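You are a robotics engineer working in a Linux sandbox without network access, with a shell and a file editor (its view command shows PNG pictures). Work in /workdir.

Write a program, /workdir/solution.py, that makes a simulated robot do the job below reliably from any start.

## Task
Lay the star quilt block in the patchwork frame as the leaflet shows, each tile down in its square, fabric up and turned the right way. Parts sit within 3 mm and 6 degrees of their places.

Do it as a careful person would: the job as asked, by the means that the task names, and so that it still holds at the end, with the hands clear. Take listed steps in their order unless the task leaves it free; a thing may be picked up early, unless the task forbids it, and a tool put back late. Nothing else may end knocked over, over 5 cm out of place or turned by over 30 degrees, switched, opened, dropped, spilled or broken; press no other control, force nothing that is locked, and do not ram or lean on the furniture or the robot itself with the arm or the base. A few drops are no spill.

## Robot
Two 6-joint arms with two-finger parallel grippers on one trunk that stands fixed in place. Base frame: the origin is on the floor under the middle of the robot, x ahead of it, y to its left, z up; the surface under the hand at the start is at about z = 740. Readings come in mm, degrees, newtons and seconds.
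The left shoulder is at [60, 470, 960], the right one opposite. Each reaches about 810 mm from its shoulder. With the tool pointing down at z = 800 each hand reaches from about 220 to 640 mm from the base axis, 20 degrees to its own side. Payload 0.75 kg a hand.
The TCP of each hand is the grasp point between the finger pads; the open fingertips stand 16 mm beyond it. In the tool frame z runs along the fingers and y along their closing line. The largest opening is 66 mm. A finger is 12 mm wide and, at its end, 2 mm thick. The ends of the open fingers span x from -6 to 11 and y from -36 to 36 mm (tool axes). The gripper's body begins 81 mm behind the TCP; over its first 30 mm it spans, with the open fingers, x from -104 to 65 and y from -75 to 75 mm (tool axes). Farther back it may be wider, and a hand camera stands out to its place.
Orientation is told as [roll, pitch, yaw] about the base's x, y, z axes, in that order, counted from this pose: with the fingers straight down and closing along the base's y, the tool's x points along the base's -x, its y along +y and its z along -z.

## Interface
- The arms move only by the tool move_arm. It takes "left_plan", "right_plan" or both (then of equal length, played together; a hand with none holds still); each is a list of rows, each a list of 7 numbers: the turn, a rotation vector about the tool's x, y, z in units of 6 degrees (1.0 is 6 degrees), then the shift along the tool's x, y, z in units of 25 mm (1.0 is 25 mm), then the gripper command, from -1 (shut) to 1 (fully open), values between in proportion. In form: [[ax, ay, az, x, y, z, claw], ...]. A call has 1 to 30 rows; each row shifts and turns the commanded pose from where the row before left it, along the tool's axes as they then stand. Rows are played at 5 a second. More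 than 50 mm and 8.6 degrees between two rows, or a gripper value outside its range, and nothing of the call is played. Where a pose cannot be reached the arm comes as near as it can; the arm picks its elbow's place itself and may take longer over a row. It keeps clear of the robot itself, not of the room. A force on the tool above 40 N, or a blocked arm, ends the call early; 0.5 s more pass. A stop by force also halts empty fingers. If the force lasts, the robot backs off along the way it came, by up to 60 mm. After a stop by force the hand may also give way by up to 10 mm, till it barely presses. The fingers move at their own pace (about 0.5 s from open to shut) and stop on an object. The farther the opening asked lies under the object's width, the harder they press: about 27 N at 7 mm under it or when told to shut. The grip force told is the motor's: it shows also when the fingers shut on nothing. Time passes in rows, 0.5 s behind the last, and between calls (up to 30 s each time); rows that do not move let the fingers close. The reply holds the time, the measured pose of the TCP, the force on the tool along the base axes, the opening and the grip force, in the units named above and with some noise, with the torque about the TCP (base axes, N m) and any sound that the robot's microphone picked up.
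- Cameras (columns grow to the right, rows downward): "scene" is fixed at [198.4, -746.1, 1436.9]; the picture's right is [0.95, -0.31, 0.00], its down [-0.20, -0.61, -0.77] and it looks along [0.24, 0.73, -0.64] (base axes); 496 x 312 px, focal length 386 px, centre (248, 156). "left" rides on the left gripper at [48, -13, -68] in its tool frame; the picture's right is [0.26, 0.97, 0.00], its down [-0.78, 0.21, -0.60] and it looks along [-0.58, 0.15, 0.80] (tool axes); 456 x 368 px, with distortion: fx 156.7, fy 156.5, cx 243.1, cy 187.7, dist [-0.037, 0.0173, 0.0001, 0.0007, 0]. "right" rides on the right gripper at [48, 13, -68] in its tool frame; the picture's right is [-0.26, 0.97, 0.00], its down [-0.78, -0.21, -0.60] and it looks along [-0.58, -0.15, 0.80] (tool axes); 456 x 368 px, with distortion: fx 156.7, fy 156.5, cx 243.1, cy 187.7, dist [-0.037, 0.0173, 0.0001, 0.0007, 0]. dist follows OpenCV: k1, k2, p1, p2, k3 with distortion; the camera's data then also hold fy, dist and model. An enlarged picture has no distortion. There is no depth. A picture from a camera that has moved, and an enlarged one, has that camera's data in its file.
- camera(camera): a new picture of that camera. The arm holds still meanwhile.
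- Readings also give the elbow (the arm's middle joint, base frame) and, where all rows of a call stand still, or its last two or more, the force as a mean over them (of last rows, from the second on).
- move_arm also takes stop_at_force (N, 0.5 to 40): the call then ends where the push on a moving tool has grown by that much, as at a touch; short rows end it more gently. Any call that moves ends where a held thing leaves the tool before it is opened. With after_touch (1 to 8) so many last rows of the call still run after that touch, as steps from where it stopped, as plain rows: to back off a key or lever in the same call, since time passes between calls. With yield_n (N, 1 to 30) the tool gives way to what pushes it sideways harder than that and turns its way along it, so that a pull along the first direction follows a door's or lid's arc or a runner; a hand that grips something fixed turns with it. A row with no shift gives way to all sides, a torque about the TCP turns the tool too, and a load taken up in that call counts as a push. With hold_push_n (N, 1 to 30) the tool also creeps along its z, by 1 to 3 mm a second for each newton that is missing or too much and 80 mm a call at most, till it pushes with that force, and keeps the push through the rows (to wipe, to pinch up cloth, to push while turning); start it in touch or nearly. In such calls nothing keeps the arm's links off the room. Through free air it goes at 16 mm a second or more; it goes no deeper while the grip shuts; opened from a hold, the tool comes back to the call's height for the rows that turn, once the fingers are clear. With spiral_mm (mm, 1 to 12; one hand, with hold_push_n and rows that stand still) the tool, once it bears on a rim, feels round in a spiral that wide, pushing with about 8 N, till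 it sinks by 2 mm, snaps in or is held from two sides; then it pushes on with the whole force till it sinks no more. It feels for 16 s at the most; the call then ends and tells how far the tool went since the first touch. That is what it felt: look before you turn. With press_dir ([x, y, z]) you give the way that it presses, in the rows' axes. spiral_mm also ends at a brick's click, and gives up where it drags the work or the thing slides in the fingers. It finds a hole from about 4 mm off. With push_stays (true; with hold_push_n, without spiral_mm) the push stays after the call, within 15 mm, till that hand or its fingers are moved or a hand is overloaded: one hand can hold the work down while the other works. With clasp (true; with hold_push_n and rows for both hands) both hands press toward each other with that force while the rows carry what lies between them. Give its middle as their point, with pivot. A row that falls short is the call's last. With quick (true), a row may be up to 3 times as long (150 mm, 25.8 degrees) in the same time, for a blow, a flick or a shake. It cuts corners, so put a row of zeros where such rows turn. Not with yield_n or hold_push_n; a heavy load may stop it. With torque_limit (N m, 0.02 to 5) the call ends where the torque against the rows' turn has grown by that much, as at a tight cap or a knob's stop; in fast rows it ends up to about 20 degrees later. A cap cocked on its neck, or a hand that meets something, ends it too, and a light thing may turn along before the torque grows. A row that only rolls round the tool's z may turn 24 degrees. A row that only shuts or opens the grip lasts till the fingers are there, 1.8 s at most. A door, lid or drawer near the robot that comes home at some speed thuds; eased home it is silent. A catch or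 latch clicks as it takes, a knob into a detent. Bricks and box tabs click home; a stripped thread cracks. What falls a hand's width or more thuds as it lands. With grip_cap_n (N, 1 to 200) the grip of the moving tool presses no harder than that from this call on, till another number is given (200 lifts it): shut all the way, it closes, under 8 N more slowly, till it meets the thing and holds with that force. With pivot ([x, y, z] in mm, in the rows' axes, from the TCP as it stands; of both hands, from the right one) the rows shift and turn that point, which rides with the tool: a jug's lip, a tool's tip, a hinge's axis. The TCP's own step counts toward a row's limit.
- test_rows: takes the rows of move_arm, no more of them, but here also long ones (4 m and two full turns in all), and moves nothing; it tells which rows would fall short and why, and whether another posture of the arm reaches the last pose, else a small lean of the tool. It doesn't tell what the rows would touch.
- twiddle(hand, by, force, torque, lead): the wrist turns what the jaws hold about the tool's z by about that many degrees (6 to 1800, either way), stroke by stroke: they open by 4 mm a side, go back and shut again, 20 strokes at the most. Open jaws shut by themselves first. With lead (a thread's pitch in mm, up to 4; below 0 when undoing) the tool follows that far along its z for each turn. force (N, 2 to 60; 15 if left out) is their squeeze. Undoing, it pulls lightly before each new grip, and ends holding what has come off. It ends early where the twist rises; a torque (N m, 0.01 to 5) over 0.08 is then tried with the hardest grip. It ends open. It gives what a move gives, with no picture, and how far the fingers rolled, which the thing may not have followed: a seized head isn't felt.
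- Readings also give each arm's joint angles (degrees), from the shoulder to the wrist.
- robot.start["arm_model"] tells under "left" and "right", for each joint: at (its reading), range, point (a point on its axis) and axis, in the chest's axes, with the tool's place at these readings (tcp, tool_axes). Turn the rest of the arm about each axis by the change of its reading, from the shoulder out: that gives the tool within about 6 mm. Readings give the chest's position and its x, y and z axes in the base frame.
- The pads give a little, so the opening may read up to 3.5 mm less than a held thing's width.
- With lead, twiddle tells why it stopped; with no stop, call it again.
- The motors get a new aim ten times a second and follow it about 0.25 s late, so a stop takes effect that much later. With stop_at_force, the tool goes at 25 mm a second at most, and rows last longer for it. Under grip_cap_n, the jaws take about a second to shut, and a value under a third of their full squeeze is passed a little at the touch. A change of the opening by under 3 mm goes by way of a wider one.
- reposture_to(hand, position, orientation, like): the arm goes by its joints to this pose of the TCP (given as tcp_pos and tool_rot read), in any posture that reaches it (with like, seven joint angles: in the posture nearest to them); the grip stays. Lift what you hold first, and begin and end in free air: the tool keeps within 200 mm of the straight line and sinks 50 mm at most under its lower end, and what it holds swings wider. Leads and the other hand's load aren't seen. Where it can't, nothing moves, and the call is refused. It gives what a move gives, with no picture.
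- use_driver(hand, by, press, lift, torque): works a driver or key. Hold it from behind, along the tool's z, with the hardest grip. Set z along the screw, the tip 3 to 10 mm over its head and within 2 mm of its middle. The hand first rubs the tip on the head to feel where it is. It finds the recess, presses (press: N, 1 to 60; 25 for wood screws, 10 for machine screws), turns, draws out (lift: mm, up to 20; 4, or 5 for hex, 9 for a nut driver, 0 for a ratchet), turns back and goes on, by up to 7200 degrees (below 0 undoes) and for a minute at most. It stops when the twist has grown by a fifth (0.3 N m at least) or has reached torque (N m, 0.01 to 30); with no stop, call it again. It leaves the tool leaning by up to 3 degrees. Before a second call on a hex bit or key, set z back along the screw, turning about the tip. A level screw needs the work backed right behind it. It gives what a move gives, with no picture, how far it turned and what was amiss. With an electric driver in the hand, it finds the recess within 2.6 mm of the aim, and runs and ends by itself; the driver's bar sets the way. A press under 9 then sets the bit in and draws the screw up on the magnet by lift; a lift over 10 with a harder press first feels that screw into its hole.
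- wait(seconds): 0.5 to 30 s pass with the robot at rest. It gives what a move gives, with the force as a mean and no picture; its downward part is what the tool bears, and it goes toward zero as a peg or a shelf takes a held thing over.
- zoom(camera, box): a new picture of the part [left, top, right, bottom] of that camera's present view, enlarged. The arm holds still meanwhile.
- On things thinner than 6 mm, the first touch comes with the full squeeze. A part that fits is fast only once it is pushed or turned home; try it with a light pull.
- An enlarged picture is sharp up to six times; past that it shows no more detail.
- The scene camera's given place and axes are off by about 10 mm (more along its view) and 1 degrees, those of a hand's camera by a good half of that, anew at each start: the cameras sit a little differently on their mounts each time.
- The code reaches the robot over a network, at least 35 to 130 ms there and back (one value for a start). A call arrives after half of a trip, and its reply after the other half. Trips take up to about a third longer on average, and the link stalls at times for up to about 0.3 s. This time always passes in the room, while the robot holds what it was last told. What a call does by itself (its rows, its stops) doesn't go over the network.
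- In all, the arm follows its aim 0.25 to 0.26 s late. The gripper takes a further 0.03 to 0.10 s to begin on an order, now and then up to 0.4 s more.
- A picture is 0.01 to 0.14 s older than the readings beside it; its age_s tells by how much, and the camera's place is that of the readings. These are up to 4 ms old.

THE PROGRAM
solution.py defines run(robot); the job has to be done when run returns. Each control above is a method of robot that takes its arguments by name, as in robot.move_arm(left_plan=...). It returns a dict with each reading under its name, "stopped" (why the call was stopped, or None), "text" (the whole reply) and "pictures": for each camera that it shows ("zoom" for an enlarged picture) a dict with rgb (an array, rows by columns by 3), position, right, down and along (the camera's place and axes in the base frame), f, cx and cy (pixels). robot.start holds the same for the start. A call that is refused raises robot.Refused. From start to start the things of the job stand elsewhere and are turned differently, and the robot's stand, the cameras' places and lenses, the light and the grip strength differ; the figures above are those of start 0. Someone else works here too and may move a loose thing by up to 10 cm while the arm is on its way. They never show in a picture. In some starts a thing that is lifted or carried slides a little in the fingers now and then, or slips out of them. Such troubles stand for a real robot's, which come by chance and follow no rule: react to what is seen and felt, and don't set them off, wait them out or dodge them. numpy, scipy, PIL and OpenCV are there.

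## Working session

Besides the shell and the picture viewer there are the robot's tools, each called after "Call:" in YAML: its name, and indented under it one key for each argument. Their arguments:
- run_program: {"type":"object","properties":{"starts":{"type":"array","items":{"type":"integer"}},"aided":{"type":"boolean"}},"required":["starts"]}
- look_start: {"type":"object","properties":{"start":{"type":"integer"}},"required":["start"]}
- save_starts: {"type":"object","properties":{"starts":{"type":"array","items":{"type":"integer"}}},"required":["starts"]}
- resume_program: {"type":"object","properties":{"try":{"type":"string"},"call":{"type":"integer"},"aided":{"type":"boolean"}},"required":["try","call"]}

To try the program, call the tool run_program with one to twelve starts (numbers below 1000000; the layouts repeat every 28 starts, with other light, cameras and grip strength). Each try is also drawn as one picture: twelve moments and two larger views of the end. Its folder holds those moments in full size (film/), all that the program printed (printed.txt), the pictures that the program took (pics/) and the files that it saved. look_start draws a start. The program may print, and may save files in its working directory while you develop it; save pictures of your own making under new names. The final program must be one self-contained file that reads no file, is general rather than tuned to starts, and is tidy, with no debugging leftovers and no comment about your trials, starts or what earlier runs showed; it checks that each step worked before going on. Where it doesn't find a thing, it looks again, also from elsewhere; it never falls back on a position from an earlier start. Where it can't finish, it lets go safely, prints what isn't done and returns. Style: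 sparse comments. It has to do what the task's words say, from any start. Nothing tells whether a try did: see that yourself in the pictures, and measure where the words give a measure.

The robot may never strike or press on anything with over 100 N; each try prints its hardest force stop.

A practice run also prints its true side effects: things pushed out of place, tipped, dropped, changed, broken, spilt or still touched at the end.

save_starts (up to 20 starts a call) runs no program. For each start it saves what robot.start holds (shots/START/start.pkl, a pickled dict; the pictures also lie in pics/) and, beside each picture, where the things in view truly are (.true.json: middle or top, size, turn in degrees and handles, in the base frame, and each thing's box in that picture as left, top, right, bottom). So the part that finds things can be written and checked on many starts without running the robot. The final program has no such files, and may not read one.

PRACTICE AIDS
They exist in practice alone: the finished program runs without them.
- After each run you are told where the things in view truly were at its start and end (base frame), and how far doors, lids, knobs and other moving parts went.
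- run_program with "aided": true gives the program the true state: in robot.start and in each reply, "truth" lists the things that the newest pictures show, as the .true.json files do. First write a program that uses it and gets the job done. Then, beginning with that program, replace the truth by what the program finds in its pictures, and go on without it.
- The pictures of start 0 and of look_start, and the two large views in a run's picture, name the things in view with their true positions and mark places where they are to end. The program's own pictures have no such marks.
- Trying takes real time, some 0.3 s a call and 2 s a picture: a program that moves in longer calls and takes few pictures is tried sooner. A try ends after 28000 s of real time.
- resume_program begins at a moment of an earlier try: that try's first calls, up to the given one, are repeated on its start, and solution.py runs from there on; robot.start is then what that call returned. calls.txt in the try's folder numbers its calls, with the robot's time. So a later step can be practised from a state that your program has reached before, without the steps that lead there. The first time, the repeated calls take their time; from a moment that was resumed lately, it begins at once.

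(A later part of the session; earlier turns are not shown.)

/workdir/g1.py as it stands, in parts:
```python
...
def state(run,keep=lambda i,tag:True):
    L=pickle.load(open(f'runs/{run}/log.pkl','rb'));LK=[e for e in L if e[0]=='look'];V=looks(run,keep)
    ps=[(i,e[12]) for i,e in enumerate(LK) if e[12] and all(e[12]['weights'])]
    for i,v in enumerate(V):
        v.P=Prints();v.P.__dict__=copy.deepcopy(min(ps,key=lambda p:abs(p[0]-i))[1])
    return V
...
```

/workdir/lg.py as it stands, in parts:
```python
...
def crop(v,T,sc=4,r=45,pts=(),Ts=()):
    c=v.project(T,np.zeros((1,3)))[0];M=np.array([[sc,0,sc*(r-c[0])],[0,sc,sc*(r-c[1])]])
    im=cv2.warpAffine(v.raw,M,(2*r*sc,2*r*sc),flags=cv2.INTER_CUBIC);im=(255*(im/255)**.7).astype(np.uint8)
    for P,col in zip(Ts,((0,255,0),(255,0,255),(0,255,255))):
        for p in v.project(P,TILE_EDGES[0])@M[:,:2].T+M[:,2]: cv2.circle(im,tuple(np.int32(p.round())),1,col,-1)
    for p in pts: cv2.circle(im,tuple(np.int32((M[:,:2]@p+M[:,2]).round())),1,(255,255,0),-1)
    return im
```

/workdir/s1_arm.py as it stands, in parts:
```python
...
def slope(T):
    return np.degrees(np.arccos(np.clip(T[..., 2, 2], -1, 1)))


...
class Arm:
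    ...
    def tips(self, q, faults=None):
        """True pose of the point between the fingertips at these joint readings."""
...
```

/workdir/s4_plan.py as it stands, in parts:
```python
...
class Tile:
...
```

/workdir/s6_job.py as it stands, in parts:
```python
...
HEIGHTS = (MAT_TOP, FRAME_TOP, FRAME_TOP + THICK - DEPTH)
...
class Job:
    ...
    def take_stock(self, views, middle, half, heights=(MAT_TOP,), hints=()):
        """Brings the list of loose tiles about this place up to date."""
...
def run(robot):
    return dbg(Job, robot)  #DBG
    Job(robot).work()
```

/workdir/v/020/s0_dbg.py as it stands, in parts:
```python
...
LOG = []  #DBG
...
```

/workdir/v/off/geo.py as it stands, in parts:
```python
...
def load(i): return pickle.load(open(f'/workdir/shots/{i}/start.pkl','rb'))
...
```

```bash
cd /workdir && cat > g7.py <<'E'
from g1 import *
import geo
def one(run,i):
    v=state(run,lambda k,tag:k==i)[i]
    class R: start=geo.load(int(run.split('start')[1])%28)
    J=Job(R);J.frame,J.prints=v.frame,v.P;J.tiles=[]
    for k,T,sq,seat in v.tiles:
        if sq is not None: t=Tile(k,T);t.square=sq;J.tiles.append(t)
    m=len(J.tiles);LOG.clear();J.take_stock([v],v.arm.tips(v.q)[:2,3],(160,160),HEIGHTS);print(run,i)
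    for e in LOG:
        if e[0]=='print': print('  ',e[5],e[1],e[2][:3,3].round(),'%.0f'%slope(e[2]),'->',e[3][:3,3].round(),'%.0f ag %.2f sh %.2f d%.0f'%(slope(e[3]),e[4],e[6],e[7]))
    return [cv2.resize(crop(v,t.T,5,40,Ts=[t.T]),(300,300)) for t in J.tiles[m:]]
ims=[]
for a in sys.argv[1:]: ims+=one('021_start'+a.split(':')[0],int(a.split(':')[1]))
ims+=[ims[0]*0]*(-len(ims)%5)
cv2.imwrite('v/f1.png',np.vstack([np.hstack(ims[i:i+5]) for i in range(0,len(ims),5)])[...,::-1])
E
OMP_NUM_THREADS=1 timeout 200 python3 g7.py 58:42 58:30 60:80 58:130
```

```text
021_start58 42
   1 0 [ 416. -211.  759.] 0 -> [ 417. -213.  753.] 3 ag 0.97 sh 0.92 d197
   1 0 [ 369. -306.  759.] 1 -> [ 369. -312.  752.] 2 ag 0.96 sh 0.95 d238
   1 0 [ 374. -164.  757.] 0 -> [ 374. -167.  753.] 4 ag 0.94 sh 0.65 d186
021_start58 30
   1 0 [418.  71. 757.] 1 -> [416.  73. 771.] 16 ag 0.99 sh 0.52 d183
   0 0 [481. -42. 757.] 1 -> [481. -41. 756.] 2 ag 0.26 sh 0.55 d228
   0 1 [480. -39. 761.] 4 -> [480. -39. 760.] 4 ag 0.26 sh 0.55 d228
   0 2 [480. -39. 759.] 0 -> [476. -34. 767.] 4 ag 0.28 sh 0.55 d228
   0 3 [474. -23. 777.] 40 -> [476. -24. 774.] 40 ag 0.23 sh 0.55 d228
   0 4 [474. -21. 780.] 44 -> [473. -21. 780.] 42 ag 0.22 sh 0.55 d228
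   0 0 [400. -30. 753.] 3 -> [396. -30. 761.] 12 ag 0.19 sh 0.43 d212
   0 1 [398. -27. 759.] 0 -> [396. -31. 761.] 10 ag 0.20 sh 0.43 d212
   0 2 [403. -24. 766.] 21 -> [407. -22. 767.] 29 ag 0.16 sh 0.43 d212
   0 3 [401. -23. 768.] 23 -> [405. -17. 775.] 27 ag 0.18 sh 0.43 d212
   2 0 [400. 218. 781.] 3 -> [402. 245. 757.] 0 ag 0.92 sh 0.15 d214
021_start60 80
   2 0 [ 440. -186.  755.] 1 -> [ 441. -187.  764.] 17 ag 0.96 sh 0.60 d181
   0 0 [481. -61. 757.] 0 -> [489. -38. 722.] 23 ag 0.44 sh 0.46 d217
   0 1 [481. -65. 761.] 2 -> [487. -44. 730.] 22 ag 0.40 sh 0.46 d217
   0 2 [481. -66. 759.] 0 -> [486. -44. 728.] 18 ag 0.32 sh 0.46 d217
   0 3 [485. -62. 761.] 22 -> [486. -59. 750.] 27 ag 0.28 sh 0.46 d217
   0 4 [484. -63. 762.] 15 -> [488. -39. 726.] 21 ag 0.41 sh 0.46 d217
021_start58 130
   2 0 [530.  51. 757.] 1 -> [530.  54. 756.] 7 ag 0.03 sh 0.53 d292
   2 1 [532.  56. 762.] 1 -> [530.  58. 761.] 3 ag -0.00 sh 0.53 d292
   2 2 [530.  56. 759.] 0 -> [530.  57. 760.] 4 ag -0.00 sh 0.53 d292
   2 3 [533.  46. 784.] 42 -> [533.  46. 785.] 41 ag 0.13 sh 0.53 d292
   2 4 [533.  46. 783.] 49 -> [530.  52. 772.] 42 ag 0.13 sh 0.53 d292
   1 0 [361. -56. 771.] 4 -> [345. -61. 762.] 7 ag 0.88 sh 0.13 d312
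   1 0 [357.   2. 758.] 1 -> [356.   5. 758.] 2 ag 0.15 sh 0.53 d318
   1 1 [351.  -1. 769.] 3 -> [343.   2. 759.] 4 ag 0.91 sh 0.53 d318
```

View /workdir/v/f1.png

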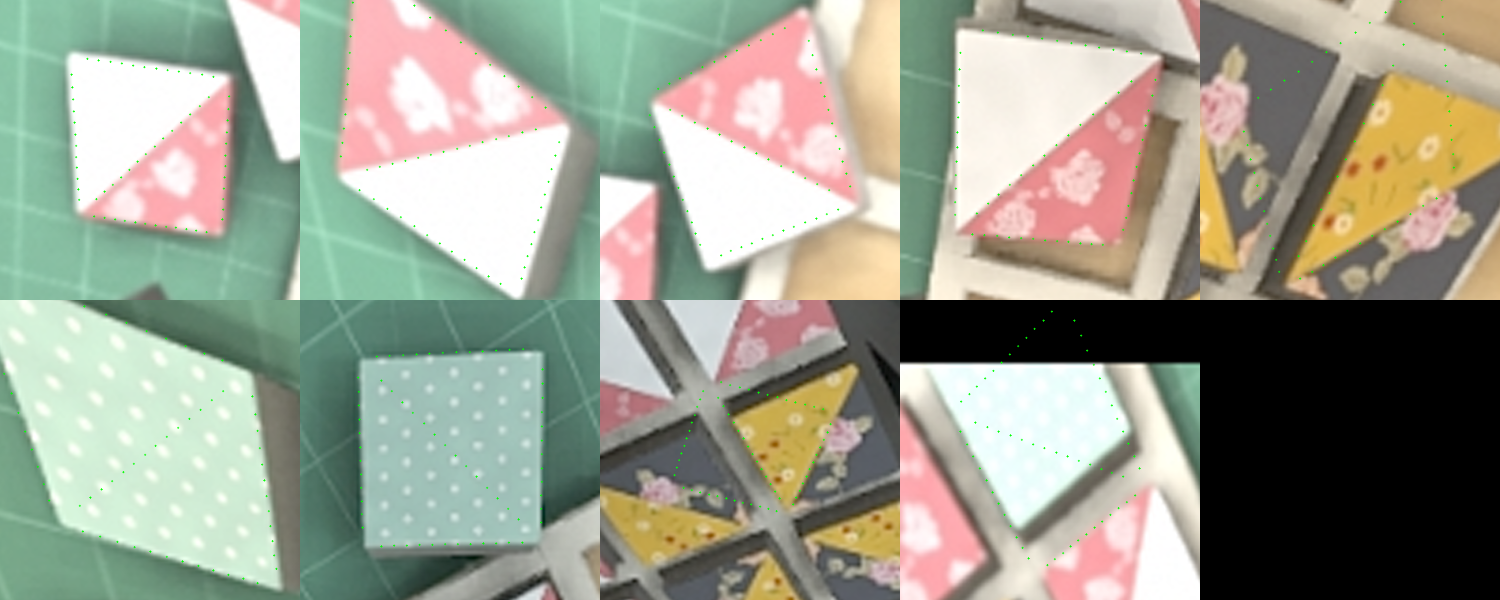

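```bash
cd /workdir && ls && wc -l s*.py && cat build.sh && cat s3_things.py
```

```text
a1.py
a2.py
a3.py
a4.py
a5.py
a6.py
a7.py
b1.py
b2.py
b3.py
b4.py
b5.py
b6.py
b7.py
b8.py
build.sh
c1.py
c10.py
c11.py
c2.py
c3.py
c4.py
c5.py
c6.py
c7.py
c8.py
c9.py
cal.pkl
cal2.pkl
cal3.pkl
d1.py
d2.py
d3.py
d4.py
e1.py
e2.py
e3.py
e4.py
e5.py
e6.py
e7.py
e8.py
f1.py
f10.py
f2.py
f3.py
f4.py
f5.py
f6.py
f7.py
f8.py
f9.py
fing.pkl
g1.py
g2.py
g3.py
g4.py
g5.py
g6.py
g7.py
geo.py
lg.py
mont.py
o1.txt
o2.txt
p1.py
p2.py
pics
runs
s0_dbg.py
s1_arm.py
s2_see.py
s3_things.py
s4_plan.py
s5_hand.py
s6_job.py
shots
show.py
solution.py
start0
sub.py
t1.py
v
vis0.py
xlib.py
    11 s0_dbg.py
   178 s1_arm.py
    98 s2_see.py
   280 s3_things.py
   254 s4_plan.py
   148 s5_hand.py
   554 s6_job.py
    15 show.py
  1523 solution.py
     2 sub.py
  3063 total
#!/bin/bash
cd /workdir
if [ "$1" = final ]; then cat s1_arm.py s2_see.py s3_things.py s4_plan.py s5_hand.py s6_job.py | grep -v '#DBG$' > solution.py
else cat s0_dbg.py s1_arm.py s2_see.py s3_things.py s4_plan.py s5_hand.py s6_job.py $1 > solution.py; fi
python3 -c "import solution"
# ---------------------------------------------------------------- the things

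PITCH, POCKET, CHAMFER, DEPTH, OUTER = 61.6, 24.8, 1.5, 4.5, 129.2
HALF, THICK = 24.0, 15.0
FRAME_TOP, MAT_TOP = 755.0, 743.0
MIDDLES = (np.arange(4) - 1.5) * PITCH
TILE_BOX = grid((-HALF, HALF), (-HALF, HALF), (0, -THICK))
# The leaflet on its stand in the frame's axes, and how far it may stand off that place.
LEAFLET = np.array([(x, y, z) for x, z in ((205, -15), (350, 320), (480, -15)) for y in (-190, 205)], float)
LEAFLET_PLAY = (20, 50)

# Colours relative to the frame's rails.
YELLOW, RED, GREEN, BLACK, WHITE, RAIL, FLOOR, MAT = range(8)
TONES = np.float32([(.90, .70, .25), (.93, .50, .58), (.75, .95, .93), (.30, .30, .35),
                    (1.05, 1.08, 1.17), (1, 1, 1), (.88, .75, .57), (.33, .58, .50)])
NAMES = ("yellow and black", "red and white", "green")
OTHER_HALF = ([BLACK], [WHITE, RAIL], [GREEN])


def colours(rgb):
    """How likely each pixel (relative to the rails) is to show each of the tones."""
    d = np.log(rgb + 0.04)[..., None, :] - np.log(TONES + 0.04)
    light = d.mean(-1)
    cost = ((d * d).sum(-1) - 3 * light ** 2) / 0.08 ** 2 + (light / 0.22) ** 2
    p = np.exp((cost.min(-1, keepdims=True) - cost) / 2)
    return p / p.sum(-1, keepdims=True)


def plan_view(views, T, half, step):
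    """The tones on the plane of T, merged from these views, and where any view saw it."""
    xs, ys = (np.arange(-h, h + 1, step) for h in half)
    plane = np.stack(np.meshgrid(xs, ys, [0.0], indexing="ij"), -1)[:, :, 0]
    total, weights = 0, 1e-9
    for view in views:
        uv = view.project(T, plane)
        ray = (inv(T) @ view.T)[:3, 3] - plane
        detail = ray[..., 2] * (200 / np.linalg.norm(ray, axis=-1)) ** 3 / 200
        weight = np.float32(detail ** 2 * (sample(view.free, uv) > 0) * (detail > 0.06))[..., None]
        total, weights = total + weight * sample(view.tint, uv), weights + weight
    seen = weights > 1e-6
    return np.float32(colours(total / weights) * seen), seen[..., 0], plane


def frame_edges():
    walls = [(m + s * POCKET, -s) for m in MIDDLES for s in (1, -1)] + [(OUTER, 1), (-OUTER, -1)]
    places = (MIDDLES[:, None] + np.linspace(-19, 19, 5)).ravel()
    return np.array([(across * at + along * t, along, across * s) for across, along in ((X, Y), (Y, X))
                     for at, s in walls for t in places]).transpose(1, 0, 2)


FRAME_EDGES = frame_edges()


def fit_frame(view, guess, spread, reaches, solids=(), marks=()):
    """Fits the frame by its edges that the solids don't hide, and by the prints (seat, print) of tiles in it."""
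    rest = view.without(list(solids) + [(guess @ seat, TILE_BOX) for seat, _ in marks])
    view = view.without(solids)
    marks = [m for m in marks if face(view, guess @ m[0])[1].mean() > 0.5
             and (inv(guess @ m[0]) @ view.T)[2, 3] > 0.55 * distance(guess @ m[0], view.T)]

    def find(_, T, reach):
        points, along, outward = FRAME_EDGES
        facing = (((inv(T) @ view.T)[:3, 3] - points) * (outward + Z)).sum(1) > 0
        points = points - CHAMFER * np.where(facing[:, None], Z, outward)
        found, seen = trace(rest, T, (points, along, outward), reach, lambda rgb: rgb[..., 2])
        for seat, known in marks:
            (points, uv, normal, span), count = follow(view, T @ seat, known, reach / 2)
            found = [np.concatenate(pair) for pair in zip(found, (apply(seat, points), uv, normal, 1.5 * span))]
            seen += count
        return found, seen

    return Fit([view], guess, spread, find, reaches)


def search_frame(view, guess, seated=()):
    """The rough pose of the frame, in which these tiles (kind, seat) lie, within some 15 cm of the guess."""
    t = np.arange(-180, 181, 3.0)
    plane = np.stack(np.meshgrid(t, t, [0.0], indexing="ij"), -1)[:, :, 0]
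    off = abs(wrap(plane[..., :2], PITCH)).min(-1)
    inside = abs(plane).max(-1) < OUTER
    floor, rails = inside & (off > PITCH / 2 - POCKET), inside & (off < 6)
    pattern = np.zeros(off.shape + (len(TONES),), np.float32)
    for kind, seat in seated:
        local = apply(inv(seat), plane)[..., :2]
        floor &= abs(local).max(-1) > PITCH / 2
        pattern[(abs(local).max(-1) < HALF) & ((local.sum(-1) > 0) | (kind == GREEN)), kind] = 2
    pattern[..., FLOOR], pattern[..., MAT] = 2 * floor - 1, -0.5 * inside - 0.5 * rails
    pattern[..., RAIL] = pattern[..., WHITE] = rails - rails.mean()
    best = (-np.inf, guess)
    for yaw, size in grid((-12, -6, 0, 6, 12), (0.9, 1, 1.1)):
        T = guess @ about(2, yaw)
        T[:3, 3] += (size - 1) * (T[:3, 3] - view.T[:3, 3])
        p, _, wide = plan_view([view], T, (345, 345), 3.0)
        _, score, _, (j, i) = cv2.minMaxLoc(cv2.matchTemplate(p[..., :4], pattern[..., :4], cv2.TM_CCORR)
                                            + cv2.matchTemplate(p[..., 4:], pattern[..., 4:], cv2.TM_CCORR))
        if score / size ** 2 > best[0]:
            best = (score / size ** 2, T @ shift(*wide[i + 60, j + 60]))
    return best[1]


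def rail_colour(view, T):
    uv = view.project(T, grid((-PITCH, 0, PITCH), np.arange(-120, 121, 10), [0]))
    return np.median(sample(view.rgb, uv)[sample(view.free, uv) > 0], 0)


def calibrate(arms, sightings):
    """Fits both arms' faults and the frame's place to sightings (arm, joints, frame in camera, information)."""
    n = len(SPREAD)
    frames = np.array([arm.camera(q, 0 * SPREAD) @ seen for arm, q, seen, _ in sightings])
    x = np.r_[np.zeros(n * len(arms)), np.median(frames[:, :2, 3], 0), np.median(heading(frames))]
    prior = np.concatenate([1 / SPREAD ** 2] * len(arms) + [[0, 0, 0]])
    slack = np.diag([0.05 ** 2] * 3 + [0.3 ** 2] * 3)
    for loose in (100, 30, 10, 10):
        H, b, misses = np.diag(prior + 1e-6), -prior * x, []
        for k, arm in enumerate(arms):
            own = [s for s in sightings if s[0] is arm]
            if not own:
                continue
            q, seen, information = (np.array([s[i] for s in own]) for i in (1, 2, 3))
            W = np.linalg.cholesky(np.linalg.inv(4 * np.linalg.inv(information) + slack)).transpose(0, 2, 1)
            used = np.r_[k * n:(k + 1) * n, -3:0]

            def miss(p):
                return (W @ gap(arm.camera(q, p[:n]) @ seen, pose(Z * p[-1], (p[-3], p[-2], FRAME_TOP)))[..., None])[..., 0]

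            r = miss(x[used])
            J = np.stack([miss(x[used] + d) - r for d in np.eye(n + 3) / 100], -1) * 100
            size = np.linalg.norm(r, axis=1)
            weight = 1 / (1 + (size / loose) ** 2)
            H[np.ix_(used, used)] += np.einsum("s,sia,sib->ab", weight, J, J)
            b[used] -= np.einsum("s,sia,si->a", weight, J, r)
            misses += list(size)
        x = x + np.linalg.solve(H, b)
    for k, arm in enumerate(arms):
        arm.faults = x[k * n:(k + 1) * n]
    return pose(Z * x[-1], (x[-3], x[-2], FRAME_TOP)), np.array(misses)


# A tile's axes lie in the middle of its fabric; its yellow or red half is toward +x +y.
FABRIC = grid(np.arange(-20, 21, 4), np.arange(-20, 21, 4), [0])
FIRST, SECOND = FABRIC.sum(1) > 4, FABRIC.sum(1) < -4
TILE_EDGES = np.array([(HALF * n + t * np.cross(Z, n), np.cross(Z, n), n)
                       for n in (X, Y, -X, -Y) for t in np.linspace(-19, 19, 12)]
                      + [(t * (X - Y), X - Y, -0.7 * (X + Y)) for t in np.linspace(-18, 18, 14)]).transpose(1, 0, 2)


def fit_tile(views, kind, guess, spread, reaches):
    def find(view, T, reach):
        points, _, outward = TILE_EDGES
        second = points.sum(1) < -1
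        use = np.ones(len(points), bool)
        if kind == GREEN:
            use = abs(points).max(1) == HALF
        elif kind == YELLOW:
            use = ~second | ((((inv(T) @ view.T)[:3, 3] - points) * outward).sum(1) < 0)
        cloth = sample(view.rgb, view.project(T, FABRIC))
        tone = np.where(second[use, None], np.median(cloth[SECOND], 0), np.median(cloth[FIRST], 0))[:, None]
        return trace(view, T, TILE_EDGES[:, use], reach,
                     lambda rgb: -np.linalg.norm((rgb - tone) * (1, 0.5, 0.5), axis=-1))

    return Fit(views, guess, spread, find, reaches)


def likeness(view, kind, T):
    """How well the picture shows such a tile at T (0 to 1), and the share of it that is in sight."""
    uv = view.project(T, FABRIC)
    free = sample(view.free, uv) > 0
    p = colours(sample(view.tint, uv))
    halves = p[FIRST & free, kind], p[SECOND & free][:, OTHER_HALF[kind]].sum(1)
    return min(h.sum() / (len(h) + 1) for h in halves), free.mean()


def tumble(view, kind, guess):
    """The pose near the guess, however steep, in which a tile best covers its colours in the picture."""
    p = colours(view.tint)
    own, other = np.float32(p[..., kind] * view.free), np.float32(p[..., OTHER_HALF[kind]].sum(-1) * view.free)
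    points, _, outward = TILE_EDGES[:, :48]
    sight = (guess - view.T)[:3, 3] / distance(guess, view.T)
    rng, best = np.random.default_rng(0), guess[None]
    for size in np.geomspace(1, 0.05, 12):
        roll, pitch, yaw, x, y, far = (size * rng.normal(size=(400, 6)) * (20, 20, 12, 6, 6, 10)).T
        poses = (shift(*np.outer(sight, far)) @ best[rng.integers(len(best), size=400)] @ shift(x, y)
                 @ about(0, roll) @ about(1, pitch) @ about(2, yaw))
        inside, around = view.project(poses, 1.1 * FABRIC), view.project(poses, points + 2 * outward)
        lowest = apply(poses, TILE_BOX)[..., 2].min(1)
        score = (sample(own, inside[:, FIRST]).mean(1) + sample(other, inside[:, SECOND]).mean(1)
                 - sample(own, around).mean(1) - sample(own, inside[:, SECOND]).mean(1) * (kind != GREEN)
                 - abs(lowest - np.clip(lowest, MAT_TOP - 3, FRAME_TOP + THICK - DEPTH)) / 30)
        best = poses[np.argsort(-score)[:20]]
    return best[0]


def spot_tiles(views, middle, half, height):
    """Rough (kind, pose) of the tiles that lie about this place and on this height."""
    T = shift(middle[0], middle[1], height + THICK + 1)
    p, _, plane = plan_view(views, T, np.add(half, 42), 2.0)
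    t = np.arange(-42, 43, 2.0)
    patch = np.stack(np.meshgrid(t, t, [0.0], indexing="ij"), -1)[:, :, 0]
    found = []
    for kind in (YELLOW, RED, GREEN):
        maps = np.dstack([p[..., kind], p[..., OTHER_HALF[kind]].sum(-1)])
        yaws, scores = np.arange(0, 90 if kind == GREEN else 360, 10), []
        for yaw in yaws:
            local = apply(about(2, -yaw), patch)
            size, diagonal = abs(local).max(-1), local.sum(-1)
            first, second, ring = (m / m.sum() for m in (
                (size < HALF) & (diagonal > 0), (size < HALF) & (diagonal < 0), abs(size - HALF - 3.5) < 2.5))
            spill = ring if kind == GREEN else ring + second / 2
            pattern = np.dstack([0.6 * first - spill, 0.4 * second - (kind == RED) * 0.1 * ring])
            scores.append(cv2.matchTemplate(maps, np.float32(pattern), cv2.TM_CCORR))
        score, which = np.max(scores, 0), np.argmax(scores, 0)
        peaks = (score > 0.48) & (score == cv2.dilate(score, np.ones((21, 21), np.uint8)))
        found += [(score[i, j], kind, T @ shift(*plane[i + 21, j + 21]) @ about(2, yaws[which[i, j]]))
                  for i, j in np.argwhere(peaks)]
    return [f[1:] for f in sorted(found, key=lambda f: -f[0])]


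STEP = 0.6
FACE = np.stack(np.meshgrid(*[np.arange(-37, 38) * STEP] * 2, [0.0], indexing="ij"), -1)[:, :, 0]


def green_dots():
    """The green fabric's staggered rows of dots, which tell how that tile is turned."""
    across, along = np.moveaxis(2 * np.pi * (FACE[..., :2] - (1.26, 4.72)) / (6.33, 7.27), -1, 0)
    return np.float32(np.dstack([np.cos(across) + 2 * np.cos(across / 2) * np.cos(along)] * 3))


def face(view, T):
    """The fabric of a tile at T as seen from straight above, and where it is in sight."""
    uv = view.project(T, FACE)
    return sample(view.log, uv), np.float32(sample(view.free, uv) > 0)


def unshaded(log):
    return log - 0.8 * log.mean(-1, keepdims=True)


def detail(image, free, blur):
    fine, broad = (cv2.GaussianBlur(image * free[..., None], (0, 0), size / STEP)
                   / (cv2.GaussianBlur(free, (0, 0), size / STEP)[..., None] + 1e-6) for size in (blur, blur + 3))
    d = (fine - broad) * free[..., None]
    return d / (np.linalg.norm(d) + 1e-6)


def agreement(views, T, known):
    """How well the best of the views shows the known print at T (up to 1)."""
    return max((detail(known, free, 0.8) * detail(seen, free, 0.8)).sum() for seen, free in (face(v, T) for v in views))


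def follow(view, T, known, blur):
    """Finds how far each patch of the known print lies off its place; the result is like that of trace."""
    seen, free = face(view, T)
    a, b = detail(known, free, blur), detail(seen, free, blur)
    slopes = np.stack(np.gradient(a + b, 2 * STEP, axis=(0, 1)), -1) * cv2.erode(free, None)[..., None, None]

    def patches(x):
        return x.reshape(5, 15, 5, 15, -1).sum((1, 3)).reshape((25,) + x.shape[2:])

    power = np.square(slopes).sum((2, 3))[..., None] + 1e-12
    points = np.repeat(patches(power * FACE) / patches(power), 2, 0)
    strength, ways = np.linalg.eigh(patches(np.einsum("ijca,ijcb->ijab", slopes, slopes)))
    strength = np.maximum(strength, 1e-9)
    slid = np.einsum("pak,pa->pk", ways, patches(np.einsum("ijca,ijc->ija", slopes, a - b))) / strength
    ways = np.pad(ways.transpose(0, 2, 1).reshape(-1, 2), ((0, 0), (0, 1)))
    uv, normal = crossings(view, T, points + ways * np.clip(slid, -2 * blur, 2 * blur).reshape(-1, 1), np.cross(Z, ways))
    span = 1.6 * blur * np.sqrt(0.5 + (strength.sum() / 25 + 1e-6) / strength.ravel())
    good = span < 12 * blur
    return (points[good], uv[good], normal[good], span[good]), good.sum()


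def fit_print(views, known, guess, spread):
    for _ in range(5):
        fit = Fit(views, guess, spread, lambda view, T, blur: follow(view, T, known, blur), (2.4, 1.6, 1.1, 0.7, 0.7))
        if distance(fit.T, guess) < 1.5:
            break
        guess = fit.T
    fit.agreement = agreement(views, fit.T, known)
    return fit
```

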